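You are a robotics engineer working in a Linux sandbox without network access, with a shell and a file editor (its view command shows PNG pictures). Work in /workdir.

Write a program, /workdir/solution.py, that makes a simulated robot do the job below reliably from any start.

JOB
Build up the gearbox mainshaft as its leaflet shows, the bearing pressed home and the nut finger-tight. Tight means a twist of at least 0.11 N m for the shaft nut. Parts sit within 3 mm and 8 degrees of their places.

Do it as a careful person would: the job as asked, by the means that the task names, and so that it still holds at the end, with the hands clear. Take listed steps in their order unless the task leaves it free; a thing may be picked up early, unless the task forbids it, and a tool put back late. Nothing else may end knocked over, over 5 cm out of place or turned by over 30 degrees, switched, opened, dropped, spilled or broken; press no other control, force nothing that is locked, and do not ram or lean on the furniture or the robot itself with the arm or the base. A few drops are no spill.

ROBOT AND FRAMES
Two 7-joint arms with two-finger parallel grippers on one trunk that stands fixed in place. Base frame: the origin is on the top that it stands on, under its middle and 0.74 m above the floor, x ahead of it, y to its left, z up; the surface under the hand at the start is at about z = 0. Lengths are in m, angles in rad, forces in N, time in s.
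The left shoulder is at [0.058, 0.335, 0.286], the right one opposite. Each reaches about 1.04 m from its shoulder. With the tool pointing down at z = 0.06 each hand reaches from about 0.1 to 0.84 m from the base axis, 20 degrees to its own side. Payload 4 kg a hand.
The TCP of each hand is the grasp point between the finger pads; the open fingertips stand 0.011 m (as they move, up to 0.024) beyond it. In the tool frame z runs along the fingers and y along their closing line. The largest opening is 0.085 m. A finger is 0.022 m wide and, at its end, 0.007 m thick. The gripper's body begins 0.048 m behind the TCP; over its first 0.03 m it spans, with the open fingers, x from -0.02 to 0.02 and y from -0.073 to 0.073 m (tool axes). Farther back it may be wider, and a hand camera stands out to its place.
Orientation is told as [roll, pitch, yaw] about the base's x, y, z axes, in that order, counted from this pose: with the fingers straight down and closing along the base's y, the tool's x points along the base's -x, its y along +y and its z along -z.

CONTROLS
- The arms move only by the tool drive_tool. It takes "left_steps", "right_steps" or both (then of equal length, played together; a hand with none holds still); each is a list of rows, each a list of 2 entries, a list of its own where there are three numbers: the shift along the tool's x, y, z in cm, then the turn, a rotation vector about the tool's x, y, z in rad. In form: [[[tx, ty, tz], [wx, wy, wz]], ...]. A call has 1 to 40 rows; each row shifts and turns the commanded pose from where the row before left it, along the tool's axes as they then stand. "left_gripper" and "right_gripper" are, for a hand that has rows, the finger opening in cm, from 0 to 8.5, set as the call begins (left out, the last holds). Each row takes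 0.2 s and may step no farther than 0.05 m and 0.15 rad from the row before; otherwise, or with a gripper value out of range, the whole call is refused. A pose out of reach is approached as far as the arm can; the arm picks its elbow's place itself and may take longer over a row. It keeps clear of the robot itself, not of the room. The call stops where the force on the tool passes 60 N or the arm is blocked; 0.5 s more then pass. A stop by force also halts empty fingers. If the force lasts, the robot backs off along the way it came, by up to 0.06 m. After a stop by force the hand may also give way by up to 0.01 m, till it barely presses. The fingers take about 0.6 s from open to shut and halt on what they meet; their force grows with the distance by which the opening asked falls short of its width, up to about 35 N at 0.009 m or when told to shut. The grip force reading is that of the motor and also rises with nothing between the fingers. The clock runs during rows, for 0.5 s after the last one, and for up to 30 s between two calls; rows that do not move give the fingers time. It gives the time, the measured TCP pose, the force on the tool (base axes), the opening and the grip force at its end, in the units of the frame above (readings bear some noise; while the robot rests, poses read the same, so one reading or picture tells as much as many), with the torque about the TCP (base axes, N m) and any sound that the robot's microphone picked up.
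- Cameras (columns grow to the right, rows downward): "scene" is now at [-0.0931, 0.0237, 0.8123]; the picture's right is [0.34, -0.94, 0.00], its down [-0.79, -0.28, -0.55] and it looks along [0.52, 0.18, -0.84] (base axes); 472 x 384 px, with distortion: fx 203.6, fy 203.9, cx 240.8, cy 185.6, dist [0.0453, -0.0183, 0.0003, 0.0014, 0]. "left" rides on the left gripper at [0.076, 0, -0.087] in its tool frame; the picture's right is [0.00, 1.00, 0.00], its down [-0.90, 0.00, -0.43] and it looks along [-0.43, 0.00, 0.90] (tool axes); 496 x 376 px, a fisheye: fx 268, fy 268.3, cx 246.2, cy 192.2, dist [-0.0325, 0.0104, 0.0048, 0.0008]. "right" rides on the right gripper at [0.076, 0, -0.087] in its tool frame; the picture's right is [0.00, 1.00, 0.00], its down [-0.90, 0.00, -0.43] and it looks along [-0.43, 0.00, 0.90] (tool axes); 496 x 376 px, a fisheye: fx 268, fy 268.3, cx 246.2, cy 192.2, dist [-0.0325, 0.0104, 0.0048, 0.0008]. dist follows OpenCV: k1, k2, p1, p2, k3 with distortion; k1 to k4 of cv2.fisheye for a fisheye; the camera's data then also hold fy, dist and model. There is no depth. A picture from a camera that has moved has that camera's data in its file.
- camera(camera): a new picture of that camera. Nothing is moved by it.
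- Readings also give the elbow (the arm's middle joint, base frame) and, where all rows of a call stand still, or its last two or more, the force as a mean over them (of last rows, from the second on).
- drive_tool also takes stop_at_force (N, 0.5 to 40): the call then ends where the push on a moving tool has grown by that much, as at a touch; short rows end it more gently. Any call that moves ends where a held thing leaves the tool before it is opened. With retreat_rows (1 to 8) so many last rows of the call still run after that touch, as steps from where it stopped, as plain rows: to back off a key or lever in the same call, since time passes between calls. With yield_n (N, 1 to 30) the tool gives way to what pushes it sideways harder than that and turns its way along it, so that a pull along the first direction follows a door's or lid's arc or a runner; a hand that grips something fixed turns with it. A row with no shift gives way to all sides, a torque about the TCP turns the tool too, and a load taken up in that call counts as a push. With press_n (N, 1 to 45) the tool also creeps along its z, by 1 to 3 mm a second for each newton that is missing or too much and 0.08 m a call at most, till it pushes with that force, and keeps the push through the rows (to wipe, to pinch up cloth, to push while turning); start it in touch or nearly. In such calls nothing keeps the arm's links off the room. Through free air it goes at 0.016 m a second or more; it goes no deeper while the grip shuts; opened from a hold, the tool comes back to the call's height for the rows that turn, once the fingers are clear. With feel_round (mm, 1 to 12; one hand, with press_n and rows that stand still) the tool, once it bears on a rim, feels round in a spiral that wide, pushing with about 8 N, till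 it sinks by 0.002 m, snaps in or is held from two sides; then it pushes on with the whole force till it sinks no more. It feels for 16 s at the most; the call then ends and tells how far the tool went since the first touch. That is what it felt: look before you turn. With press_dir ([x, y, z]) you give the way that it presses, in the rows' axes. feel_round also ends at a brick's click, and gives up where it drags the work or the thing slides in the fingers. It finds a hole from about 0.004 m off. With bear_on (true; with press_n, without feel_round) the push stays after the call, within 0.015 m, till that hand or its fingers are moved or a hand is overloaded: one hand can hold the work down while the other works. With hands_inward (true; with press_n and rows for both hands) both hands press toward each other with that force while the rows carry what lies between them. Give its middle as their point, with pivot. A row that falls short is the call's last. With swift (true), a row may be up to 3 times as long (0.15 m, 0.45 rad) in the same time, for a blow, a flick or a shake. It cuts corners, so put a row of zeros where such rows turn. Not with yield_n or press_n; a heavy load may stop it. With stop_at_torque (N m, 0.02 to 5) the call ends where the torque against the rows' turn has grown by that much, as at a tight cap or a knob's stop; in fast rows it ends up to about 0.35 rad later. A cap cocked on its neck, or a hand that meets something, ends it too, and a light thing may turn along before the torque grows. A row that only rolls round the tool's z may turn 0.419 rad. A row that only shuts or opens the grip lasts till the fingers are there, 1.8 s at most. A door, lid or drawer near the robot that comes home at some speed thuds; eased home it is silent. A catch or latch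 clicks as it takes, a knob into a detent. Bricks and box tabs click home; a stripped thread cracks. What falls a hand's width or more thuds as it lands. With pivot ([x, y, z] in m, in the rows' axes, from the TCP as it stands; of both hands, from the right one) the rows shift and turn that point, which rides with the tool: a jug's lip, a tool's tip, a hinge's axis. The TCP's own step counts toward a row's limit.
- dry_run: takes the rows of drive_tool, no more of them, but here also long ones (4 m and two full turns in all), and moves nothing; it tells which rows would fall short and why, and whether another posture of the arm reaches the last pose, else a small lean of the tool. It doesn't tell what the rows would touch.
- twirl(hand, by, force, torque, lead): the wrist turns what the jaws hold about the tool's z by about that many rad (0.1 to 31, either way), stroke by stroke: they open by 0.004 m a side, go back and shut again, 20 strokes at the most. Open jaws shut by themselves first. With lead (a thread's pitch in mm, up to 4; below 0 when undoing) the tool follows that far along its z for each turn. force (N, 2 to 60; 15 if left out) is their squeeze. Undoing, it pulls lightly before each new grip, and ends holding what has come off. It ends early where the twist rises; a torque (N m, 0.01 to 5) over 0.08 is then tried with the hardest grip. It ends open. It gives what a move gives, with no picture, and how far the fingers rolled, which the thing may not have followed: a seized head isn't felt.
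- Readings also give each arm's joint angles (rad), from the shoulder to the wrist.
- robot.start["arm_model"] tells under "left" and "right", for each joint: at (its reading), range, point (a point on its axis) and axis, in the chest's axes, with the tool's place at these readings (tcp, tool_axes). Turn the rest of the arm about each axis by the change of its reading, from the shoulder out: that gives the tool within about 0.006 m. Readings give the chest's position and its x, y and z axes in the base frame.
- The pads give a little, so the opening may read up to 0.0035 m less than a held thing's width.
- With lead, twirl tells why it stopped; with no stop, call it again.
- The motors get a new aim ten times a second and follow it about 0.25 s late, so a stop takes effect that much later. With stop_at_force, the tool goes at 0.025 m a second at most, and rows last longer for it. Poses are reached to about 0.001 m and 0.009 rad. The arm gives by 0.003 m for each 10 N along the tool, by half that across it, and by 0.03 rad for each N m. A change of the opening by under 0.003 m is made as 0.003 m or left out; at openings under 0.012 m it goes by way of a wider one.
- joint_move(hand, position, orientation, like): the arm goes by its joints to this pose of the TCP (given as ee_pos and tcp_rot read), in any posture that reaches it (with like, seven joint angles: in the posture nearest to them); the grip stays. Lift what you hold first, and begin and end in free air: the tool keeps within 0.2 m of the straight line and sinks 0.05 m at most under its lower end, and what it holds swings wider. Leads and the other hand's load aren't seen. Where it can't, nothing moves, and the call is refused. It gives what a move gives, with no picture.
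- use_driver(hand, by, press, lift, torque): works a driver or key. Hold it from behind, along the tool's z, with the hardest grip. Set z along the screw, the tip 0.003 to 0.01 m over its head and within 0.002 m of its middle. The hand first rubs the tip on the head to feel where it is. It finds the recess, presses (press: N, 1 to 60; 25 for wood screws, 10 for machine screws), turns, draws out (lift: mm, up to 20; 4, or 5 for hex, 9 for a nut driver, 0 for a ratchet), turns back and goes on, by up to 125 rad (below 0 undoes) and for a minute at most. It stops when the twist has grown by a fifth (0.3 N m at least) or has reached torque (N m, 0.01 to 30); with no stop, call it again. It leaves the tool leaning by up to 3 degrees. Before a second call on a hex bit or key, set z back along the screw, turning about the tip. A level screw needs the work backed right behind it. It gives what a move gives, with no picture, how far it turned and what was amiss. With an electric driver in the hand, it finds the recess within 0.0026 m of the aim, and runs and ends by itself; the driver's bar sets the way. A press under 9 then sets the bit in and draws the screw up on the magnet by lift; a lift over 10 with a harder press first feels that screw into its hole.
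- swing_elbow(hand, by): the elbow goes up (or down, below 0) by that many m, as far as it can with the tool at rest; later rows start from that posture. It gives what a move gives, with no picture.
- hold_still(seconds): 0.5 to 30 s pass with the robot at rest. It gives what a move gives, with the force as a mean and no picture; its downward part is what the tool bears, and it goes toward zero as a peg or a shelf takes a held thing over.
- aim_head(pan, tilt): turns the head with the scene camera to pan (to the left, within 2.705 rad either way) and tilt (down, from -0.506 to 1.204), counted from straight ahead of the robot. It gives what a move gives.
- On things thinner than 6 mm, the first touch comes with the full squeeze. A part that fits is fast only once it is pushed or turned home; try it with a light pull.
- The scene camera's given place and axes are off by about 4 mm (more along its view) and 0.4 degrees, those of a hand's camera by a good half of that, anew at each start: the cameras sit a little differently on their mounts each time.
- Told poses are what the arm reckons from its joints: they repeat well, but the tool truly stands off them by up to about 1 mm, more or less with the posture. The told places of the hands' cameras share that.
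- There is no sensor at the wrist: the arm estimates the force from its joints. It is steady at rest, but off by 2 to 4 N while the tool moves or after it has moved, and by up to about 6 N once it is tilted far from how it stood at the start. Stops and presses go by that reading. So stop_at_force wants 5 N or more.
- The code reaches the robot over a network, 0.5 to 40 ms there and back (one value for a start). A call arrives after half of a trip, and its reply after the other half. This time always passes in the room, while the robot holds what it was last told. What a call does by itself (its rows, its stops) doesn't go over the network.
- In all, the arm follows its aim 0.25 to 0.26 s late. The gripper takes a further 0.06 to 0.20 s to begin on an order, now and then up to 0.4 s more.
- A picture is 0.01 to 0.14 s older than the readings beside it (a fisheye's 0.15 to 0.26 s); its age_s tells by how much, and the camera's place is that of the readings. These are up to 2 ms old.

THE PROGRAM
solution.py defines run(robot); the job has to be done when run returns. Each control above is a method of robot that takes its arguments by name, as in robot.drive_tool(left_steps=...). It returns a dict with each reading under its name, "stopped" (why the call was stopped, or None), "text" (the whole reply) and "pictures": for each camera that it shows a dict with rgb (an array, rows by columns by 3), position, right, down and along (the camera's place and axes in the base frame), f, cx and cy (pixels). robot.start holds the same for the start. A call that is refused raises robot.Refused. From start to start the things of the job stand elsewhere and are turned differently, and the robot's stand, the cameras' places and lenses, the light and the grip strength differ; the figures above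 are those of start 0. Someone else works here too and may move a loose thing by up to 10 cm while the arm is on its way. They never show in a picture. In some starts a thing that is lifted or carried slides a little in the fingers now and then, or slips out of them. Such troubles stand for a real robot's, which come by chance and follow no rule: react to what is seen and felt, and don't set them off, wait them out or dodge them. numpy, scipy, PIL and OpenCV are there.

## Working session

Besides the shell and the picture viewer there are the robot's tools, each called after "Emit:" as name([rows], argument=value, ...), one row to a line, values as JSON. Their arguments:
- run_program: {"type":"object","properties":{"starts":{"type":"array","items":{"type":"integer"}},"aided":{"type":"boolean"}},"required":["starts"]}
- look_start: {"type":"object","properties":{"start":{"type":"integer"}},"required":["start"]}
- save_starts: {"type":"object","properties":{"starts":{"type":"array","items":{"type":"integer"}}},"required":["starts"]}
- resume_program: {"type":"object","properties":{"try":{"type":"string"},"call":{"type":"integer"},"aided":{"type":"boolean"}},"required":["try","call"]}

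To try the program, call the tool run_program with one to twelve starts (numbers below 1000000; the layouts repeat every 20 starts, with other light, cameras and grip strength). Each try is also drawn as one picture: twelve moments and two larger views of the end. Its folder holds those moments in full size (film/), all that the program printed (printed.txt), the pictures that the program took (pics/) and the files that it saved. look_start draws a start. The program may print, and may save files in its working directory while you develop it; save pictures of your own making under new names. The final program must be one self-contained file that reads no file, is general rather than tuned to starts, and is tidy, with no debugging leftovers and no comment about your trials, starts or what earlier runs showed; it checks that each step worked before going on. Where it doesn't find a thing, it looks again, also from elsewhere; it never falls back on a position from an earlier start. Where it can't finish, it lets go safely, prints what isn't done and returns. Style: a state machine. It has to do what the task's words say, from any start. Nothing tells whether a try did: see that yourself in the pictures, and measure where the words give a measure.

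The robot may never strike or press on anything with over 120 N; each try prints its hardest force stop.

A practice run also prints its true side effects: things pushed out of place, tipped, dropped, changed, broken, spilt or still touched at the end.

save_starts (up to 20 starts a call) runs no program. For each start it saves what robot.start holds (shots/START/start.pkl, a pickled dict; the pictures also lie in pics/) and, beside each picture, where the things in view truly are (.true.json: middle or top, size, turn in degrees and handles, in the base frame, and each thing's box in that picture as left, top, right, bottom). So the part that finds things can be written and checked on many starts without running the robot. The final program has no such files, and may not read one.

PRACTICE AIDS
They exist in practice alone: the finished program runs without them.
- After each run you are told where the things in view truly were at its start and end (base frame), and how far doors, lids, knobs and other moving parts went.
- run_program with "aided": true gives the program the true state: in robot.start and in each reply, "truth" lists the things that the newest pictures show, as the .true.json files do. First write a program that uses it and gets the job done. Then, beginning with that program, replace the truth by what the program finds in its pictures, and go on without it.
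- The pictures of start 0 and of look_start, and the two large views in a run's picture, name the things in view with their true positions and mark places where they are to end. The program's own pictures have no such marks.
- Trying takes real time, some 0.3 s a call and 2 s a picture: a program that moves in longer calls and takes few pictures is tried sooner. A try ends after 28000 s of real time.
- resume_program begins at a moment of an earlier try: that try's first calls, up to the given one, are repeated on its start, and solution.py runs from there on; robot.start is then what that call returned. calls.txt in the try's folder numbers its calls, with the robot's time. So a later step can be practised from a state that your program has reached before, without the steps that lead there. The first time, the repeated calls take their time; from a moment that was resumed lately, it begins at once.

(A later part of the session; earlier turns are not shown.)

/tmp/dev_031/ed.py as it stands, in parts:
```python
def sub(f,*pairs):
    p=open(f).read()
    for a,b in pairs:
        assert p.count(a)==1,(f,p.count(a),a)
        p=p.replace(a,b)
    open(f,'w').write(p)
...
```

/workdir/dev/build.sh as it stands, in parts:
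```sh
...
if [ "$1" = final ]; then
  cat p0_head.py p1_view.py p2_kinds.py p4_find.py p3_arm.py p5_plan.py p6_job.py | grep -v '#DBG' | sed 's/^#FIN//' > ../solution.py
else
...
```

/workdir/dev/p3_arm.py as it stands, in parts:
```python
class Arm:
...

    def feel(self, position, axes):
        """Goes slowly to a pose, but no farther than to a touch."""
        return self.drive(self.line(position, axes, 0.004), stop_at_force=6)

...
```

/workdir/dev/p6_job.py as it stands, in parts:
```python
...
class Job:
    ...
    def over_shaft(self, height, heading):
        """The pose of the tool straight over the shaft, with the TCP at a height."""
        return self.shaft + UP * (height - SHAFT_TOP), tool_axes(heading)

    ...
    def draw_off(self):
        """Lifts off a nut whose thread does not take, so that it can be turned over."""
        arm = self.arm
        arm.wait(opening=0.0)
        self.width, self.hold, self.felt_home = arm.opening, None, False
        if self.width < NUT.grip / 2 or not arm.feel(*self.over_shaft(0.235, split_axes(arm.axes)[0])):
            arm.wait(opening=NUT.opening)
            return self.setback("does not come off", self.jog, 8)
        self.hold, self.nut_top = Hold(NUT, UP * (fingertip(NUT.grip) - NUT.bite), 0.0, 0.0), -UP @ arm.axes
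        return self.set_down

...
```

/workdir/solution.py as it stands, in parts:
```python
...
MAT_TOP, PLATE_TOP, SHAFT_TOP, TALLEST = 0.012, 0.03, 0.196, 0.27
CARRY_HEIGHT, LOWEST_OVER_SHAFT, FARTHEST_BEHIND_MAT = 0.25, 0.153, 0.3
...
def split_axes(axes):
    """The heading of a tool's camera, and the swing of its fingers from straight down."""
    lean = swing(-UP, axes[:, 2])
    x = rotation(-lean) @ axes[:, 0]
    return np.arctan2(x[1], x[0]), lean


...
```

```bash
cd /workdir/dev; cat p4_find.py
```

```text
class Slab:
    """A flat rectangle that parts lie on or lean against: the mat, or the plate of the shaft's stand."""

    def __init__(self, centre, half, turn, base, top):
        self.centre, self.half, self.axes = np.r_[centre[:2], 0.0], half, rotation(UP * turn)
        self.top, self.thickness = top, top - base

    def margins(self, points):
        return np.moveaxis(np.abs((points - self.centre) @ self.axes[:, :2]) - self.half, -1, 0)

    def off(self, points):
        """How far points lie outside the edge; below 0 inside it."""
        return np.maximum(*self.margins(points))

    def outward(self, point):
        """The way out over the edge that is nearest to a point."""
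        way = self.axes[:, np.argmax(self.margins(point))]
        return way * np.sign(way @ (point - self.centre))

    def propping(self, kind, spots):
        """For each spot, the lean of a part there that rests on the edge and on the ground beside it."""
        off, tilt = self.off(spots), 0.3
        for _ in range(6):
            run = off - kind.height / 2 * np.sin(tilt) + kind.radius * np.cos(tilt)
            tilt = np.minimum(np.arctan2(self.thickness, run), 1.0)
        return np.cross(UP, self.outward(spots.mean(0))) * tilt[:, None]

    def unpropped(self, kind, tops, axis):
        """How far the underside of a leaning part is from lying on the edge."""
        feet = tops - kind.height * axis
        outward, off = self.outward(feet[0]), self.off(feet)
        height = feet[:, 2] + off * (axis @ outward) / axis[:, 2] - self.top
        return (np.abs(height) + kind.radius * np.abs(axis @ np.cross(UP, outward))
                + np.maximum(np.abs(off) - kind.radius, 0.0) + (axis @ outward < 0.15))


class Bench:
    """What a survey shows from above: the mat, where things stand, how high they may be, and which are new."""
    STEP, LEVELS = 0.002, (0.012, 0.022, 0.034, 0.05, 0.07, 0.095, 0.125, 0.16, 0.21)

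    def __init__(self, views, known, handled=False):
        self.views, self.plate = views, None
        middle = np.mean([view.origin[1] for view in views])
        self.cells = np.stack(np.meshgrid(np.arange(-0.06, 0.8, self.STEP), middle + np.arange(-0.7, 0.7, self.STEP),
                                          MAT_TOP, indexing="ij"), -1)[:, :, 0]
        seen = np.array([view.shows(self.cells) for view in views])
        bare, mat = np.moveaxis([sample(view.ground, view.project(self.cells)) for view in views], -1, 0)[:2] * seen
        self.clutter = (1 - (bare.max(0) + bare.sum(0) / np.maximum(seen.sum(0), 1)) / 2).astype(np.float32)
        self.surveyed = seen.any(0)
        green = np.uint8((mat.max(0) > 0.5) & ((bare - mat).max(0) < 0.5))
        points = self.cells[largest_patch(cv2.morphologyEx(green, cv2.MORPH_OPEN, disc(3)))]
        centre, size, turn = cv2.minAreaRect(np.float32(1000 * points[:, :2]))
        self.mat = Slab(np.array(centre) / 1000, np.array(size) / 2000 + 0.001, np.radians(turn), 0.0, MAT_TOP)
        self.floors, self.novelty = MAT_TOP * (self.mat.off(self.cells) < 0), np.zeros_like(self.clutter)
        if known:
            self.novelty[known.plate.off(self.cells) < 0] = 0.25 * handled
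            was_bare = known.under(cv2.dilate(known.clutter, disc(2)), self.cells) < 0.45
            self.novelty[(self.clutter > 0.6) & was_bare & self.surveyed] = 1.0
        self.heights = np.full(self.cells.shape[:2], TALLEST, np.float32)
        for view in views:
            self.carve(view)

    def carve(self, view):
        """Nothing stands as high as a point through which the bare ground is seen."""
        for level in self.LEVELS:
            unknown = self.heights > level
            points = self.cells[unknown] + UP * (level - MAT_TOP)
            clear = view.shows(points) & (sample(view.ground, view.project(points))[:, 0] > 0.5)
            self.heights[unknown] = np.where(clear, level * (level > MAT_TOP), self.heights[unknown])

    def remove(self, part):
        """Takes a part off the maps; a peg that it was perched on stays."""
        emptied = self.around(part.centre, part.kind.radius + 0.004) & (self.heights < TALLEST)
        self.heights[emptied] = self.surveyed[emptied] = self.novelty[:] = 0
        self.clutter[emptied] = 0.5 * (part.gap(part.top[None], part.axes[None])[0] > 0.004)

    def around(self, place, radius):
        return apart(self.cells, place) < radius

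    def under(self, layer, points):
        """The values of a map at the cells under these points."""
        row, column = (np.clip((points[..., i] - self.cells[0, 0, i]) / self.STEP + 0.5, 0, layer.shape[i] - 1)
                       for i in (0, 1))
        return layer[row.astype(int), column.astype(int)]

    def floor(self, points):
        return self.under(self.floors, points)

    def add_plate(self, shaft, turn):
        self.plate = Slab(shaft, 0.051, turn, MAT_TOP, PLATE_TOP)
        self.floors[self.plate.off(self.cells) < 0] = PLATE_TOP

    def views_of(self, place):
        """The nearest views of a place, without those in which something stands in the way."""
        showing = [view for view in self.views if view.shows(place)]
        showing.sort(key=lambda view: np.linalg.norm(view.origin - place))
        around = place + np.vstack([ring(0.02), ring(0.035)])
        bare = [sample(view.ground, view.project(around))[:, 0].mean() for view in showing]
        return [view for view, share in zip(showing, bare) if share >= 0.7 * max(bare) - 0.1][:3]

    def remoteness(self, points):
        """A penalty for places far from the mat, where the parts of other kits lie."""
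        return 3 * np.maximum(self.mat.off(points) - 0.15, 0.0)

    def roundness(self, radius):
        """How much each cell looks like the middle of a free-standing thing of this radius."""
        inner, outer = (np.float32(disc(r / self.STEP)) for r in (radius, radius + 0.008))
        body, both = (cv2.filter2D(self.clutter, -1, kernel) for kernel in (inner, outer))
        return (body / inner.sum() - (both - body) / (outer.sum() - inner.sum())) * self.surveyed

    def places(self, kind, count):
        """The places that look most like a part of this kind."""
        score = self.roundness(kind.radius) + blur(self.novelty, 0.4 * kind.radius / self.STEP)
        score -= self.remoteness(self.cells)
        likely = (score > 0.06) & (self.cells[..., 0] < self.mat.centre[0] + FARTHEST_BEHIND_MAT)
        tops = self.cells[likely] + UP * (self.floor(self.cells[likely]) + kind.height - MAT_TOP)[:, None]
        total, weight = np.zeros(len(tops)), np.full(len(tops), 0.3)
        for view in self.views:
            shown = view.shows(tops)
            if shown.any():
                total[shown] += kind.outline.match([view], tops[shown], np.eye(3), True)
                weight[shown] += 1
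        score[likely] += 1.5 * np.maximum(total / weight, 0.0)
        peaks = likely & (score == cv2.dilate(score, disc(7)))
        return self.cells[peaks][np.argsort(-score[peaks])[:count]]


def find_stand(bench, guess):
    """The place of the shaft's tip, the turn of its plate and their match, from the plate's outline."""
    def merits(rows, coarse=False):
        tips = np.c_[rows[:, :2], np.full(len(rows), SHAFT_TOP)]
        return PLATE.match(views, tips, rotation(rows[:, 2:] * UP), coarse)

    views = bench.views_of(np.r_[guess[:2], MAT_TOP]) or bench.views
    rows = np.array([[*place, turn] for place in guess[:2] + lattice(0.012, 0.003)
                     for turn in np.arange(-7, 8) * np.pi / 30])
    fits = [climb(merits, row, [0.002, 0.002, 0.03]) for row in rows[np.argsort(-merits(rows, True))[:4]]]
    row, merit = max(fits, key=lambda fit: fit[1])
    return np.r_[row[:2], SHAFT_TOP], row[2], merit


def find_tip(views, guess):
    """The middle of the shaft's end face, and its match."""
    def merits(rows, coarse=False):
        return TIP.match(views, rows, np.eye(3), coarse) - 30 * np.abs(rows[:, 2] - SHAFT_TOP)

    spots = np.r_[guess[:2], SHAFT_TOP] + lattice(0.007, 0.001, 3)
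    return climb(merits, spots[merits(spots, True).argmax()], [0.0005, 0.0005, 0.001])


def match_on_shaft(kind, view, shaft, foot):
    """How well a view shows a part on the shaft with its foot at about a height."""
    tops = [shaft + [*shift, foot + rise + kind.height - SHAFT_TOP]
            for shift in lattice(0.001, 0.001) for rise in np.arange(-2, 4) * 0.001]
    return max(kind.outline.match([view], np.array(tops), rotation(turn * UP)).max()
               for turn in np.arange(0, kind.period + 1e-6, 0.045))


def pose_axes(values):
    """Axes from rows of lean about x, lean about y and turn."""
    return rotation(values * [1, 1, 0]) @ rotation(values * UP)


class Sighting:
    """The pose of a part that fits some views best, searched for round a place."""

    def __init__(self, kind, views, bench, place, reach):
        self.kind, self.views, self.bench = kind, views, bench
        self.slab = min(bench.mat, bench.plate, key=lambda slab: abs(slab.off(place)))
        self.step = np.mean([np.linalg.norm(view.origin - place) for view in views]) / 130
        self.spots = np.c_[place[:2] + lattice(reach, self.step), np.zeros(len(lattice(reach, self.step)))]
        self.novelty = min(2 * bench.under(bench.novelty, place + ring(0.5 * kind.radius)).mean(), 1.0)
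        self.least = kind.least * (1 - 0.5 * self.novelty)
        starts = [self.scan([np.zeros(3)], 1, lift) for lift in {0.0, kind.perch}]
        starts.append(self.scan(np.vstack([ring(tilt, count=12)[1:] for tilt in (0.22, 0.44, 0.7)]), 2))
        if abs(self.slab.off(place)) < kind.radius + reach:
            starts.append(self.scan([self.slab.propping(kind, self.spots)], 1))
        if kind.radius < 1.4 * kind.height and kind not in UPTURNED:
            starts.append(self.scan(ring(kind.lying_tilt, count=24)[1:], 2))
        fits = [self.refine(row) for row in np.vstack(starts)]
        self.fits = [(row, merit, self.doubt(row)) for row, merit in fits]  #DBG
        self.merit, values = max(((merit - self.doubt(row), row) for row, merit in fits), key=lambda fit: fit[0])
        self.values = values  #DBG
        self.top, self.axes, self.tilt = values[:3], pose_axes(values[3:]), np.linalg.norm(values[3:5])
        self.centre = self.top - kind.height / 2 * self.axes[:, 2]
        self.promise = self.merit + 0.4 * self.novelty - bench.remoteness(self.centre)

    def stood_at(self, spot):
        """The same part, upright on a spot."""
        part = copy(self)
        part.top, part.centre = spot + UP * self.kind.height, spot + UP * self.kind.height / 2
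        part.axes, part.tilt = np.eye(3), 0.0
        return part

    def flipped(self):
        """The same part, told from its other end."""
        part = copy(self)
        part.kind = OTHER_WAY_UP.get(self.kind, self.kind)
        part.top, part.axes, part.tilt = 2 * self.centre - self.top, self.axes * [1, -1, -1], np.pi - self.tilt
        return part

    def by_its_ends(self):
        """The same lying part, told as an upright one with its length for a width."""
        part, across = copy(self), unit(np.cross(self.axes[:, 2], UP))
        part.kind, part.tilt = self.kind.lengthwise, 0.0
        part.axes = np.column_stack([across, self.axes[:, 2], np.cross(across, self.axes[:, 2])])
        part.top = self.centre + self.kind.radius * part.axes[:, 2]
        return part

    @property
    def lying(self):
        return self.axes[2, 2] < LYING

    def looks_round(self):
        """Whether the outline fits about as well once it is turned by half its period."""
        fitted, turned = (self.kind.outline.match(self.views, self.top[None], self.axes @ rotation(turn * UP))[0]
                          for turn in (0.0, self.kind.period / 2))
        return fitted - turned < 0.07

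    def faces(self, view):
        """Whether a view shows enough of the part's top to tell its pose."""
        return not self.lying and self.axes[:, 2] @ unit(view.origin - self.top) > 0.45

    def vanished(self, view):
        """Whether a view shows next to none of the part's edges, or bare ground in its stead."""
        pose = [view], self.top[None], self.axes[None]
        return self.faces(view) and self.kind.outline.match(*pose)[0] < 0.12 or self.kind.see_through(*pose)[0] > 0.6

    def gap(self, tops, axes):
        """How far a part's lowest point is above the ground."""
        hull = tops[:, None] + self.kind.hull @ np.swapaxes(axes, -1, -2)
        return (hull[..., 2] - self.bench.floor(hull)).min(1) - 0.002 * np.hypot(*axes[:, :2, 2].T)

    def merits(self, rows, coarse=False):
        kind, tops, axes = self.kind, rows[:, :3], pose_axes(rows[:, 3:])
        gap, axis = self.gap(tops, axes), axes[:, :, 2]
        afloat = np.maximum(np.maximum(-gap, gap - kind.perch) - self.step / 2, 0.0)
        misfit = 20 * afloat + kind.radius / 0.04 * kind.see_through(self.views, tops, axes)
        if axis[0, 2] < LYING:
            misfit += 0.3 * np.abs(axis[:, 2] - np.cos(kind.lying_tilt))
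            return kind.match_lying(self.views, tops, axes, coarse) - misfit
        if rows[0, 3:5].any():
            misfit += np.clip(20 * (self.slab.unpropped(kind, tops, axis) - 0.0015), 0.0, 0.07)
        facing = np.mean([axis @ unit(view.origin - tops[0]) for view in self.views], 0)
        return kind.outline.match(self.views, tops, axes, coarse) - misfit - np.maximum(0.35 - facing, 0.0) * 3

    def scan(self, leans, count, lift=0.0):
        """The best few poses at rest on the spots, one for each lean."""
        best = []
        for lean in leans:
            rows = np.c_[self.spots, lean + 0 * self.spots]
            axes = pose_axes(rows[:, 3:])
            rows[:, :3] += self.kind.height / 2 * axes[:, :, 2]
            rows[:, 2] += lift - self.gap(rows[:, :3], axes)
            merits = self.merits(rows, True)
            best.append((merits.max(), rows[merits.argmax()]))
        return [row for _, row in sorted(best, key=lambda start: -start[0])[:count]]

    def refine(self, row):
        lean = 0.05 * row[3:5].any()
        spread = np.array([self.step / 2, self.step / 2, 0.0015, lean, lean, 0.0])
        row, _ = climb(lambda rows: self.merits(rows, True), row, spread, 4)
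        if self.kind.period:
            turns = np.arange(0, self.kind.period, min(self.kind.period / 6, 0.04))
            rows = row + np.outer(turns, [0, 0, 0, 0, 0, 1])
            row, spread[5] = rows[self.merits(rows).argmax()], 0.04
        return climb(self.merits, row, 0.7 * spread)

    def doubt(self, row):
        """What speaks against a pose besides its edges: a rim that is missing, a bright bore, the colour, a crowd."""
        kind, axes = self.kind, pose_axes(row[3:])

        def seen(layer, radius, depth=0.0, plane=axes):
            points = row[:3] - depth * axes[:, 2] + ring(radius) @ plane.T
            return np.array([sample(getattr(view, layer), view.project(points)) for view in self.views])

        if axes[2, 2] < LYING:
            skin, doubt = seen("rgb", 0.3 * kind.height, kind.height / 2, np.eye(3)), 0.2 - 0.12 * self.novelty
            halo = seen("ground", np.hypot(kind.radius, kind.height / 2) + 0.004, kind.height / 2, np.eye(3))
        else:
            skin = seen("rgb", kind.face)
            halo = np.maximum(*[seen("ground", kind.radius + 0.005, depth) for depth in (0.0, kind.height)])
            glow = np.mean(tint(seen("rgb", 0.003).mean(1))[:, 2] - halo[..., 2].mean(1))
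            doubt = 0.6 * kind.outline.unevenness(self.views, row[:3], axes)
            if self.bench.floor(row[:3]) == PLATE_TOP:
                halo = np.maximum(halo, 0.6)
            elif not kind.perch:
                doubt += 0.5 * max(glow + 0.2, 0.0)
        off_colour = np.linalg.norm(tint(skin.mean(1)).mean(0)[:2] - kind.colour)
        allowed = 0.035 + 40 * self.step + 0.25 * np.linalg.norm(kind.colour) + 0.1 * (1 - axes[2, 2])
        doubt += 1.5 * max(off_colour - allowed, 0.0)
        return doubt + 0.25 * (1 - halo[..., 0].mean())
```

```bash
cd /workdir; ls -d */ | head -50; ls runs 2>/dev/null | tail -10; ls tries 2>/dev/null | tail
```

```text
__pycache__/
dev/
pics/
runs/
shots/
start0/
039_start251
039_start252
039_start253
039_start254
039_start255
039_start256
040_start251
040_start252
040_start255
040_start258
```

```bash
cd /workdir/runs/040_start255; ls; grep -v SLID debug.txt | grep -n -B12 -A14 "does not come off" | cut -c1-260 | head -70
```

```text
calls.txt
debug.txt
dry.txt
film
film.png
log.pkl
pics
printed.txt
solution.py
39-     grasp left [0.224 0.619 0.039] heading -1.04 tilt 0.0  lean 0.0 cost 2.3
40-[12 shaft nut] take t=121 real=106 pic=15 mem=323
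41-     closed 0.022 off [-0.413 -0.617 -0.32 ] hold [-0.3 -0.  16.7] 0.0
42-[12 shaft nut] aim t=130 real=110 pic=15 mem=323
43-     tip [ 0.124 -0.465 -0.011] 0.48
44-     hand 0.58 change [-0.  -0.  -0.2] [0.1 0.1] true-new [ 0.5 -0.  -0.9] tilt 180
45-[12 shaft nut] thread t=136 real=116 pic=17 mem=323
46-     foot at 189.1 of 192.0 nudge [0. 0. 0.] 0.0
47-[12 shaft nut] tighten t=140 real=118 pic=17 mem=323
48-     felt round -1.6 None
49-     SETBACK slides over the thread
50-[12 shaft nut] draw_off t=158 real=131 pic=17 mem=323
51:     SETBACK does not come off
52-[12 shaft nut] jog t=161 real=133 pic=17 mem=323
53-     jog 0.189 0.11 0.022 ('TRUE foot', 0.182, 'OK', 180, 180.0)
54-[12 shaft nut] tighten t=163 real=134 pic=17 mem=323
55-     felt round 2.1 None
56-[12 shaft nut] aim t=183 real=148 pic=17 mem=323
```

```bash
cd /workdir/runs/040_start255; grep -n "" calls.txt | awk '{print}' | cut -c1-250 | sed -n 1,5p; awk '$0 ~ /t ?=? ?15[5-9]|16[0-3]/' calls.txt | cut -c1-400 | head -20; cat /workdir/dev/zv.py | head -30; sed -n 1,80p /workdir/dev/dbg.py
```

```text
1:1 1.2 s aim_head
2:2 1.2 s camera
3:3 5.2 s drive_tool
4:4 9.9 s drive_tool
5:5 10.9 s aim_head
97 160.7 s drive_tool
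98 161.6 s drive_tool
99 163.2 s drive_tool
from dsx import *
exec(src('p2_kinds','p4_find'))
KN={k.name:k for k in KINDS}
def draw(v,k,values,half=0.04,n=260,c=None):
    top=values[:3]; uv=v.project(top if c is None else c); r=half/np.linalg.norm(top-v.origin)*268; z=n/2/r
    M=np.array([[z,0,n/2-z*uv[0]],[0,z,n/2-z*uv[1]]]); im=cv2.warpAffine(v.rgb,M,(n,n),flags=cv2.INTER_CUBIC)
    im=np.clip(im*min(2,150/im.mean()),0,255).astype(np.uint8)
    if k:
        for p in v.project(top+k.outline.lines[0]@pose_axes(values[3:]).T)[::2]:
            q=(M@np.r_[p,1]).round().astype(int); cv2.circle(im,(int(q[0]),int(q[1])),0,(255,0,255),-1)
    return im
def vw(e): P,T,_=e['tcp']; return View(e['pic'],P+T@e['eye'],T@HAND_CAMERA_AXES,(P,T))
def bench_of(V,known=None,shaft=None):
    B=Bench(V,known)
    l=B.cells.reshape(-1,3)[np.argmax(B.roundness(0.056)*B.floor(B.cells))] if not known else known.plate.centre
    tip,turn,m=find_stand(B,l); B.add_plate(tip,turn); B.tip,B.match=tip,m
    return B
def cached_bench(d,L):
    f=f'/tmp/bench_{d}.pkl'
    if not os.path.exists(f):
        B=bench_of([vw(e) for e in L if e['state'] in('survey0','survey')][:8]); B.views=[]; B.cells=B.cells.astype(np.float32); pickle.dump(B,open(f,'wb'))
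    return pickle.load(open(f,'rb'))
KN['double sliding gearU']=UPTURNED
import pickle, time, resource
np.set_printoptions(precision=3,suppress=True,linewidth=200)
LOG=[]; TRUTH=[None]; NOW={'state':'','step':0}; OUT=open('debug.txt','w'); T0=time.time(); JOB=[None]; HELD=[None]; PLACES={}
def say(*a): print('    ',*[np.round(x,3) if isinstance(x,(float,np.floating)) else (np.round(x,1) if isinstance(x,np.ndarray) and np.abs(x).max()>0.9 else x) for x in a],file=OUT,flush=True)
def note(job,state):
    JOB[0]=job; NOW.update(state=state.__name__,step=job.step); print(f"[{job.step} {STEPS[min(job.step,12)][0].name}] {state.__name__} t={max(a.reply['t'] for a in job.arms):.0f} real={time.time()-T0:.0f} pic={len(LOG)} mem={resource.getrusage(0).ru_maxrss>>10}",file=OUT,flush=True)
def record(arm,reply):
    TRUTH[0]=reply.get('truth'); pic=dict(reply['pictures'][arm.side]); pic['rgb']=cv2.imencode('.png',np.asarray(pic['rgb']))[1]
    LOG.append(dict(NOW,cam=arm.side,pic=pic,truth=TRUTH[0],tcp=(arm.position,arm.axes,arm.opening),eye=arm.eye))
def heard(arm):
    r=arm.reply; extra=[l[:200] for l in r['text'].split('\n') if 'heard' in l or 'reach' in l]
    if extra or (r['stopped'] and "row's line" not in r['text']): say('!',arm.position,(r['stopped'] or '')[:160],extra)
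    if r.get('truth'): TRUTH[0]=r['truth']
    h=JOB[0].hold; t=h and arm is JOB[0].arm and nearest(h.kind.name,arm.position)
    if not t: HELD[0]=None; return
    now=np.r_[1000*arm.axes.T@(np.array(t['centre'])-arm.position),t['tilt']-np.degrees(np.arccos(min(1,-arm.axes[2,2])))]
    if HELD[0] is not None and (np.linalg.norm((now-HELD[0])[:3])>2.2 or abs(now[3]-HELD[0][3])>4): say('SLID',HELD[0],'->',now,'at',arm.position,'gap',arm.opening); HELD[0]=now
    if HELD[0] is None: HELD[0]=now
def nearest(name,p):
    T=[t for t in TRUTH[0] or [] if t['name']==name]
    return min(T,key=lambda t:np.linalg.norm(np.array(t['centre'])-p)) if T else None
def against_truth(S):
    LOG[-1]['sight']=(S.kind.name,S.values,S.merit); t=nearest(S.kind.name,S.centre)
    return ['merit',round(S.merit,2),S.centre,'tilt',round(np.degrees(S.tilt))]+(['err',(1000*(S.centre-t['centre'])).round(1),'true tilt',t['tilt']] if t else [])
def true_shaft():
    t=nearest('gearbox mainshaft',np.zeros(3)); return np.r_[t['centre'][:2],0.196] if t else np.zeros(3)
def true_nut(arm):
    TRUTH[0]=arm.reply.get('truth'); t=nearest('shaft nut',arm.position); return t and (t['foot_top_z'][0],t['yaw'])
def in_hand(job,new,match):
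    h=job.hold; a=job.arm; LOG[-1]['hold']=(h.kind.name,h.top,h.tilt,h.turn); t=nearest(h.kind.name,a.position)
    say('hand',round(match,2),'change',(1000*(new.top-h.top)).round(1),np.degrees([new.tilt-h.tilt,new.turn-h.turn]).round(1),*(['true-new',(1000*(a.axes.T@(np.array(t['centre'])-a.position)-(new.top+new.foot)/2)).round(1),'tilt',t['tilt']] if t else []))
def true_part(job):
    TRUTH[0]=job.arm.reply.get('truth') or TRUTH[0]; k,z=STEPS[job.step]
    T=[t for t in TRUTH[0] or [] if t['name']==k.name and np.linalg.norm(np.array(t['centre'][:2])-job.shaft[:2])<0.02]
    t=T and max(T,key=lambda t:t['centre'][2])
    return t and ('TRUE foot',t['foot_top_z'][0],'OK' if abs(t['foot_top_z'][0]-z)<0.0025 else 'WRONG',t['tilt'],t.get('yaw'))
def seat_log(job,match):
    LOG[-1]['shaft']=job.shaft; say('seat',round(float(match),2),true_part(job))
def dump(): pickle.dump(LOG,open('log.pkl','wb'))

def dry_log(text,poses):
    ok='fall short' not in text
    if not ok: DRY.write(f"{NOW} {poses[-1][0]} h={split_axes(poses[-1][1])[0]:.2f} lean={split_axes(poses[-1][1])[1]} n={len(poses)} {text[:400]!r}\n"); DRY.flush()
    return ok
DRY=open('dry.txt','w')
```

```bash
cd /workdir/dev; cat p5_plan.py; cat p2_kinds.py | sed -n 60,174p
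```

```text
Grasp = namedtuple("Grasp", "position axes hover opening part clearance")


def hand_points(opening):
    """Points on the fingers, the gripper's body, the camera and the wrist, in tool axes."""
    tip, inner = fingertip(opening), opening / 2
    flanks = [(0.011, inner + thickness, tip - back) for thickness, back in
              ((0.0, 0.0), (0.004, 0.0), (0.008, 0.0), (0.0, 0.01), (0.009, 0.01), (0.013, 0.02))]
    flanks += [(0.016, inner + 0.022, tip - 0.035), (0.02, 0.02, -0.048)]
    flanks += [(0.02, max(inner + 0.03, 0.06), z) for z in (-0.048, -0.063, -0.078)]
    points = [(x, side * y, z) for width, y, z in flanks for side in (-1, 1) for x in (-width, 0.0, width)]
    points += [(x, y, z) for x in (0.05, 0.076, 0.1) for y in (-0.024, 0.0, 0.024) for z in (-0.075, -0.11)]
    return np.vstack([points] + [ring(0.046, z, 10)[1:] for z in np.arange(-0.3, -0.07, 0.03)])


class Clearance:
    """Rates poses of a hand by how near they come to what may stand on the bench."""

    def __init__(self, bench, shaft, spared=None):
        heights = np.maximum(bench.heights, np.float32(0.022) * (bench.clutter > 0.35))
        margins = bench.plate.margins(bench.cells)
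        on_plate = margins.max(0) < 0.003
        heights[on_plate] = (PLATE_TOP + 0.006) * (margins.min(0)[on_plate] > -0.02)
        if spared:
            heights[bench.around(spared.centre, spared.kind.radius + 0.005) & (heights < TALLEST)] = 0.0
        along_edge = np.abs(bench.mat.off(bench.cells)) < 0.005
        heights[along_edge] = cv2.morphologyEx(heights, cv2.MORPH_OPEN, disc(2))[along_edge]
        heights[bench.around(shaft, 0.031)] = SHAFT_TOP + 0.004
        self.bench, self.shaft = bench, shaft
        self.maps = np.dstack([cv2.dilate(heights, disc(cells)) for cells in (0, 2, 5)])

    def cost(self, positions, axes, opening):
        points = positions[:, None] + hand_points(opening) @ np.swapaxes(axes, 1, 2)
        heights = self.bench.under(self.maps, points)
        depths = np.clip((heights - points[..., 2:]) / 0.01, 0.0, 1.0) * (heights > 0)
        sunk = np.maximum(self.bench.floor(points) - points[..., 2], 0.0).max(1)
        at_shaft = (apart(points, self.shaft) < 0.02) & (points[..., 2] < SHAFT_TOP + 0.004)
        at_wall = points[..., 0] > self.bench.mat.centre[0] + FARTHEST_BEHIND_MAT + 0.12
        return depths.sum(1) @ (1.0, 0.25, 0.05) + 10000 * sunk + 2 * BARRED * (at_shaft | at_wall).any(1)

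    def route(self, arm, position, axes):
        """A way to a pose that passes over everything tall."""
        poses = arm.route(position, axes, CARRY_HEIGHT)
        under = np.array([p + ring(0.06, count=8) for p, _ in poses])
        behind_mat = under[..., 0] > self.bench.mat.centre[0] + 0.15
        tall = behind_mat & (self.bench.under(self.maps[..., 2], under) >= TALLEST)
        return arm.route(position, axes, TALLEST + 0.045) if tall.any() else poses


class Hold:
    """How a part sits in a hand: its top's place in tool axes, the tool's tilt against its axis, and its turn."""

    def __init__(self, kind, top, tilt, turn):
        self.kind, self.top, self.tilt, self.turn = kind, top, tilt, turn
        self.foot = top - kind.height * np.array([np.sin(tilt), 0.0, -np.cos(tilt)])

    @classmethod
    def after_closing(cls, part, position, axes):
        """The hold once the pads have centred a part and squared it up."""
        local = axes.T @ part.axes
        tilt = np.arctan2(local[0, 2], -local[2, 2])
        upright = tool_axes(0.0, tilt) @ local
        top = axes.T @ (part.top - position) * [1, 0, 1]
        return cls(part.kind, top, tilt, np.arctan2(upright[1, 0], upright[0, 0]))

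    def remeasured(self, views):
        """The hold as the hand's own pictures show it, and their match."""
        views, believed = [view.from_hand() for view in views], np.r_[self.top, self.tilt, self.turn]

        def merits(rows, coarse=False):
            axes = rotation(-rows[:, 3:4] * [0, 1, 0]) @ tool_axes(0.0) @ rotation(rows[:, 4:] * UP)
            change = np.linalg.norm((rows - believed) / (0.005, 0.004, 0.01, 0.15, 1.0), axis=1)
            beyond_pads = np.maximum(rows[:, 2] + 0.002 - fingertip(self.kind.grip), 0.0)
            match = self.kind.outline.match(views, rows[:, :3], axes, coarse)
            return match - 0.15 * np.tanh(change) - 100 * beyond_pads

        slides = believed + [[x, 0.0, z, tilt, 0.0] for x, z in lattice(0.014, 0.0015)
                             for tilt in np.arange(-3, 4) * 0.2]
        fits = []
        for start in (believed, *slides[np.argsort(-merits(slides, True))[:3]]):
            start, _ = climb(lambda rows: merits(rows, True), start, [0.001, 0.0003, 0.001, 0.05, 0.0], 4)
            fits.append(climb(merits, start, [0.0005, 0.0003, 0.0007, 0.03, 0.06 * bool(self.kind.period)]))
        values, match = max(fits, key=lambda fit: fit[1])
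        return Hold(self.kind, values[:3], *values[3:]), match

    def pose(self, foot, heading):
        """The pose of the tool that has the part upright with its foot at a place."""
        axes = tool_axes(heading, self.tilt)
        return foot - axes @ self.foot, axes

    def resting(self, spot, heading):
        """The pose of the tool that puts the part down: to stand, or on its side if it is upside down."""
        kind, lean = self.kind, np.clip(self.tilt, *STEEPEST_LEANS)
        if kind in UPTURNED:
            lean = self.tilt - np.sign(self.tilt) * kind.lying_tilt
        axes = tool_axes(heading, lean)
        depth = -((kind.hull + kind.height / 2 * UP) @ rotation([0.0, self.tilt - lean, 0.0])[2]).min()
        return spot + depth * UP - axes @ (self.top + self.foot) / 2, axes


def bites(part, tilt):
    """Ways to set the pads on a part: the depth under its top, and where the fingertips' middle is from there."""
    kind = part.kind
    if part.lying:
        return [(min(kind.height / 2, 0.007), np.array([0.0, 0.0, 0.0045]))]
    ways = [(kind.bite - (0.011 - abs(shift)) * abs(np.sin(tilt)) - shallower, np.array([shift, 0.0, 0.0]))
            for shift in {0.0, 0.007 * np.sign(tilt)} for shallower in (0.0, 0.002, 0.004)]
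    return [(depth, offset) for depth, offset in ways if depth > 0.0025]


def grasp_options(part):
    """Poses from which the pads close across a part's diameter, each with how awkward it is."""
    kind, options = part.kind, []
    tilts, sides = {*np.arange(-4, 6) / 5, *np.clip([-part.tilt, part.tilt], *STEEPEST_LEANS)}, kind.sides
    if part.lying:
        tilts, sides = np.outer((-1, 1), (0.8, 1.0, 1.2, 1.4, 1.6)).ravel(), 24
    elif kind in UPTURNED:
        tilts = (-0.8, -0.6, 0.6, 0.8)
    downhill = np.arctan2(-part.axes[2, 1], -part.axes[2, 0]) if part.tilt and sides == 24 else 0.0
    for heading, tilt in product(downhill + np.arange(sides) * 2 * np.pi / sides, tilts):
        axes, tipping = part.axes @ tool_axes(heading, tilt), abs(tilt - np.clip(tilt, *STEEPEST_LEANS))
        awkward = 2 * (tilt != 0) + abs(tilt) + 8 * (1 + axes[2, 2]) + (12 if kind in UPTURNED else 8 * tipping ** 2)
        for depth, offset in bites(part, tilt) if axes[2, 2] < -0.4 else ():
            position = part.top - depth * part.axes[:, 2] + axes @ (offset - UP * fingertip(kind.grip))
            options.append((position, axes, awkward + 0.016 / depth))
    return options


        return np.mean(matches) - min(matches)


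class Kind:
    """A kind of part. Sizes are given in mm; its poses are those of the middle of its top face.

    face is a radius at which that face shows its colour, least the merit that a close look has to reach,
    period the turn (degrees) after which it looks the same, perch how high it may lie on its like,
    bite how far the fingers take it from the top, sides from how many sides they can,
    drums its cylinders (radius, depth from, depth to).
    """

    def __init__(self, name, radius, height, face, colour, least, rims,
                 period=0, perch=0, bite=13, sides=24, drums=None):
        self.name, self.radius, self.height, self.face = name, radius / 1000, height / 1000, face / 1000
        self.outline, self.period, self.colour, self.sides = Outline(rims), np.radians(period), colour, sides
        self.least, self.perch, self.bite = least, perch / 1000, min(bite, height - 1) / 1000
        self.drums = np.array(drums or [(radius, 0, height)]) / 1000
        self.grip, self.opening = 2 * self.drums[0, 0], 2 * self.radius + 0.013
        widening, length = (self.drums[-1] - self.drums[0])[:2]
        self.lying_tilt = np.pi / 2 + np.arctan2(widening, length)
        rims = [(radius, depth) for radius, *depths in self.drums for depth in depths]
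        self.hull = np.vstack([ring(r - 0.002, -depth, 12)[1:] for r, depth in rims + [(self.face, self.height)]])
        self.body = np.vstack([ring(r - 0.003, -depth, 12)[1:] for r, depth in rims])

    @cached_property
    def lengthwise(self):
        """The part on its side, as it is to fingers that close on its two ends."""
        half, radius = 500 * self.height, 1000 * self.radius
        return Kind(self.name, half, 2 * radius, half, self.colour, 0.0, [circle(half)], bite=radius + 3, sides=2)

    def see_through(self, views, tops, axes):
        """The share of bare ground that shows where the part would be; yellow metal may pass for the bench's wood."""
        points = tops[:, None] + self.body @ np.swapaxes(axes, -1, -2)
        layer = int(self.colour in (GOLD, BRONZE))
        return np.mean([sample(view.ground, view.project(points))[..., layer] for view in views], (0, 2))

    def match_lying(self, views, tops, axes, coarse):
        """The match of a part on its side: the ends and flanks of its drums have to show, and its teeth as stripes."""
        axis, half_ring, scores = axes[:, None, :, 2], ring(1.0, count=20)[:11], []
        for view, (radius, *depths) in product(views, self.drums):
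            side = np.cross(axis, tops[:, None] - view.origin)
            side /= np.linalg.norm(side, axis=-1, keepdims=True)
            near_half = half_ring[:, :1] * side + half_ring[:, 1:2] * np.cross(axis, side)
            arcs = tops[:, None] + radius * near_half - np.linspace(*depths, 6)[:, None, None, None] * axis
            ends = view.follows(arcs[[0, -1]], coarse).mean(2)
            stripes = view.follows(np.moveaxis(arcs, 0, 2), coarse).mean(2).T
            rims = np.vstack([ends, stripes[[0, -1]]])
            scores.append(0.6 * rims.mean(0, keepdims=True) + 0.7 * stripes[1:-1].mean(0) if self in SPLINED else rims)
        scores = np.reshape(scores, (len(views), -1, len(tops))).mean(0)
        return (scores.mean(0) + scores.min(0)) / 2


STEEL, BRASS, GOLD, BRONZE, RED = (0.01, -0.05), (0.05, -0.16), (0.13, -0.32), (0.12, -0.45), (0.72, -0.08)
SPLINES, DOGS = toothed(8.8, 10.3, 6), toothed(14.5, 17.4, 6, 0, 0.8, narrow=0.28)
COLLAR = Kind("thrust collar", 16, 6, 13.5, STEEL, 0.34, [circle(10.8), circle(16)], perch=7)
BUSH = Kind("bronze bush", 13, 15, 11.7, BRONZE, 0.2, [circle(10.6), circle(12.8), circle(13, 15, 0.4)])
GOLDEN = Kind("large golden gear", 29, 14, 20, GOLD, 0.25,
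              [circle(13.3, 0, 0.3), circle(15), circle(18.3, 0, 0.3), circle(22.2, 0, 0.5), toothed(25.6, 29.5, 27)],
              period=360 / 27)
BLACK = Kind("black gear", 26, 14, 16, STEEL, 0.25,
             [circle(13.3, 1, 0.3), circle(15), circle(17.8, 0, 0.4), circle(19.2, 0, 0.4), toothed(22.4, 26.2, 24)],
             period=15)
DOUBLE = Kind("double sliding gear", 25, 34, 12.4, STEEL, 0.0,
              [SPLINES, DOGS, toothed(17.6, 20.8, 18, 4, 0.6), toothed(21.5, 25.2, 22, 20)],
              period=180, drums=[(20.7, 4, 14), (24.7, 20, 30)])
UPTURNED_DOUBLE = Kind("double sliding gear", 25, 34, 12.4, STEEL, 0.0,
                       [SPLINES, DOGS, toothed(21.5, 25.2, 22, 4, 1.6)],
                       period=180, drums=[(24.7, 4, 14), (20.7, 20, 30)])
SMALL = Kind("small splined gear", 19, 14, 13, STEEL, 0.4, [SPLINES, toothed(15.3, 19.3, 16)], period=180)
BEARING = Kind("ball bearing", 21, 11, 14.3, RED, 0.3, [circle(7.7), circle(10.9), circle(17.6), circle(21.1)])
SLEEVE = Kind("seal sleeve", 11.5, 10, 9.6, STEEL, 0.25,
              [circle(6, 0, -0.3), circle(8.1), circle(11.4), circle(11.5, 10, 0.4)])
NUT = Kind("shaft nut", 12, 11, 8.8, BRASS, 0.33, [circle(6.3), circle(7.3, 0, 0.3), hexagon(21.6)],
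           period=60, bite=7, sides=6)
UPTURNED_NUT = copy(NUT)
KINDS = (COLLAR, BUSH, GOLDEN, BLACK, DOUBLE, SMALL, BEARING, SLEEVE, NUT)  #DBG
SPLINED, UPTURNED = (DOUBLE, SMALL), (UPTURNED_DOUBLE, UPTURNED_NUT)
OTHER_WAY_UP = {DOUBLE: UPTURNED_DOUBLE, NUT: UPTURNED_NUT, UPTURNED_NUT: NUT}
TIP = Outline([circle(6), circle(7.5, 14, 0.5), circle(6, 14, 0.25)])
PLATE = Outline([edge(*ends) for ends in pairwise(ring(52 * 2 ** 0.5, -170, 8)[[1, 3, 5, 7, 1]])])
PAD = np.array([[8.95, 50.5, 0.6], [8.95, 50.6, 9.6], [8.95, 42.5, 9.6], [-10.15, 42.5, 9.6], [-10.15, 42.25, -18.4]])
OPEN_PADS = Outline([edge(*ends) for side in (-1, 1) for ends in pairwise(PAD * [1, side, 1])])


def climb(merit, start, spread, rounds=8, count=90):
    """The values near start with the most merit; merit takes many rows of values at once."""
    random, free = np.random.default_rng(0), np.array(spread) > 0
    best = np.array(start, float)
    mean, shape = best[free], np.diag(np.array(spread)[free])
    for _ in range(rounds):
        rows = np.tile(best, (count, 1))
        rows[1:, free] = mean + random.normal(size=(count - 1, len(mean))) @ shape
        merits = merit(rows)
        elite = rows[np.argsort(-merits)[:count // 6]]
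        best, mean = elite[0], elite[:, free].mean(0)
        shape = np.linalg.cholesky(0.25 * shape.T @ shape + np.cov(elite[:, free].T)).T
    return best, merits.max()


def lattice(reach, step, size=2):
    span = np.arange(-int(reach / step), int(reach / step) + 1) * step
    points = np.stack(np.meshgrid(*[span] * size), -1).reshape(-1, size)
    return points[np.linalg.norm(points, axis=1) <= reach]


def find_eye(pictures):
    """Where a hand's camera truly sits, from the open pads in its pictures."""
    mean = dict(pictures[0], rgb=np.mean([picture["rgb"] for picture in pictures], 0))
    view = View(mean, HAND_CAMERA, HAND_CAMERA_AXES)
    shifts = lattice(0.011, 0.0008, 3)
    start = shifts[OPEN_PADS.match([view], shifts, np.eye(3), True).argmax()]
    return HAND_CAMERA - climb(lambda rows: OPEN_PADS.match([view], rows, np.eye(3)), start, [0.0006] * 3)[0]
```

```bash
cd /workdir/dev; mkdir -p bak040; cp p?_*.py bak040/; cat > /tmp/e.py <<'EOF'
from ed import *
sub('p4_find.py',
("""        likely = (score > 0.06) & (self.cells[..., 0] < self.mat.centre[0] + FARTHEST_BEHIND_MAT)
""",
"""        stands_free = (self.heights > 0) & (self.heights < TALLEST)
        likely = (score > 0.06) & (self.cells[..., 0] < self.mat.centre[0] + FARTHEST_BEHIND_MAT + 0.07 * stands_free)
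"""))
sub('p3_arm.py',
("""    def feel(self, position, axes):""","""    def feel(self, position, axes, force=6):"""),
("stop_at_force=6)","stop_at_force=force)"))
sub('p6_job.py',
("""not arm.feel(*self.over_shaft(0.235, split_axes(arm.axes)[0])):""","""not arm.feel(*self.over_shaft(0.235, split_axes(arm.axes)[0]), force=12):"""))
EOF
PYTHONPATH=. python3 /tmp/e.py; cat t_mix.py; ./build.sh final; awk 'length>120' ../solution.py; grep -n "say(\|DBG\|note(" ../solution.py
```

```text
_options = grasp_options
MODE = {'lay': True}
def grasp_options(part):
    o = _options(part)
    if MODE['lay'] and not part.lying and part.kind is not UPTURNED:
        return [x for x in o if abs(Hold.after_closing(part, x[0], x[1]).tilt - 1.0) < 0.05] or o
    return o


class Odd(Job):
    """Lays parts on their sides, then sees whether they are recovered."""
    def __init__(self, robot):
        super().__init__(robot)
        self.rnd = np.random.default_rng(int(abs(robot.start['pictures']['scene']['f'] * 1e4)) % 100000)
        self.todo = [1, 1, 4, int(self.rnd.choice([11, 8, 12]))]; self.step = 12; MODE['lay'] = False; self.nut_top = -UP; self.nut_test = True

    def setback(self, why, state, weight=1):
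        if time.time() - T0 > 1700: raise SystemExit('too long')
        say("SETBACK", why); self.setbacks += weight; print(why[:14], end='|')
        return state if self.setbacks <= MOST_SETBACKS else self.give_up

    def tighten(self):
        twirl = self.arm.twirl
        def stop(angle): raise KeyError
        self.arm.twirl = stop
        try: return super().tighten()
        except KeyError:
            print('THREAD TAKES', true_nut(self.arm), nearest('shaft nut', self.arm.position)['tilt']); self.nut_test = False
            self.arm.move(*self.over_shaft(0.24, self.heading), 0.004); self.nut_top = np.zeros(3)
            return self.aim
        finally: self.arm.twirl = twirl

    def plan_grasp(self, arms, steadiness=0.15):
        if MODE.get('ends') and self.part.lying: self.bumps = -2
        return super().plan_grasp(arms, steadiness)

    def aim(self):
        if self.nut_test: return super().aim()
        print('RECOVERED', self.kind.name, self.setbacks); spot = self.stand_on_mat(); MODE['lay'] = True
        if not self.todo: return self.finish
        same = self.todo[0] == self.step
        self.step, self.setbacks, self.doubted, self.handled = self.todo.pop(0), 0, [], False
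        if spot is not None:
            near = self.bench.around(spot, self.part.kind.radius); self.bench.clutter[near] = 1; self.bench.heights[near] = 0.05
        if same and spot is not None:
            self.part = self.part.stood_at(spot); return self.inspect
        return self.choose

    def set_down(self):
        arm, hold = self.arm, self.hold
        if hold.kind.sides == 2: MODE['ends'] = False; print('BY ENDS', end='|')
        if not MODE['lay'] or abs(hold.tilt - 1.0) > 0.1 or hold.kind is UPTURNED or self.part.lying: return super().set_down()
        cl = Clearance(self.bench, self.shaft); plans = []; plate = self.kind is not DOUBLE and len(self.todo) % 3 == 0
        for _ in range(600):
            spot = self.mat + np.r_[self.rnd.uniform(-0.16, 0.16), self.rnd.uniform(-0.3, 0.3), 0]; spot[2] = self.bench.floor(spot + ring(0.03)).max()
            if plate: a = self.rnd.integers(4) * np.pi / 2 + self.rnd.uniform(-0.25, 0.25); spot = np.r_[self.shaft[:2] + 0.039 * np.array([np.cos(a), np.sin(a)]), PLATE_TOP]
            elif self.bench.under(cl.maps[..., 0], spot + np.vstack([ring(0.01), ring(hold.kind.radius + 0.004)])).max() > 0 or np.linalg.norm((spot - arm.shoulder)[:2]) < 0.15: continue
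            ax = tool_axes(self.rnd.uniform(0, 6.28), hold.tilt - hold.kind.lying_tilt)
            p = spot + (hold.kind.radius + 0.001) * UP - ax @ (hold.top + hold.foot) / 2
            if cl.cost(p[None], ax[None], hold.kind.opening)[0] < (25 if plate else 4): plans.append((arm, [(p + 0.04 * UP, ax), (p, ax)]))
        plan = self.first_playable(cl, plans)
        if not plan: return super().set_down()
        self.travel(cl, *plan[1][0]); arm.feel(*plan[1][1])
        arm.wait(4, opening=hold.kind.opening); self.hold = None; MODE['lay'] = False; MODE['ends'] = not plate; self.setbacks = 0; self.doubted = []
        arm.move(arm.position - 0.07 * arm.axes[:, 2], arm.axes, 0.015)
        arm.look(); t = nearest(self.kind.name, arm.position)
        print('THROWN', self.kind.name, t and (t['centre'], t['tilt'])); say('THROWN', t and (t['centre'], t['tilt']))
        return self.survey

    def finish(self):
        self.park(self.arm); print('test over')


def run(robot):
    try:
        Odd(robot).run()
    finally:
        dump()
1480 ../solution.py
```

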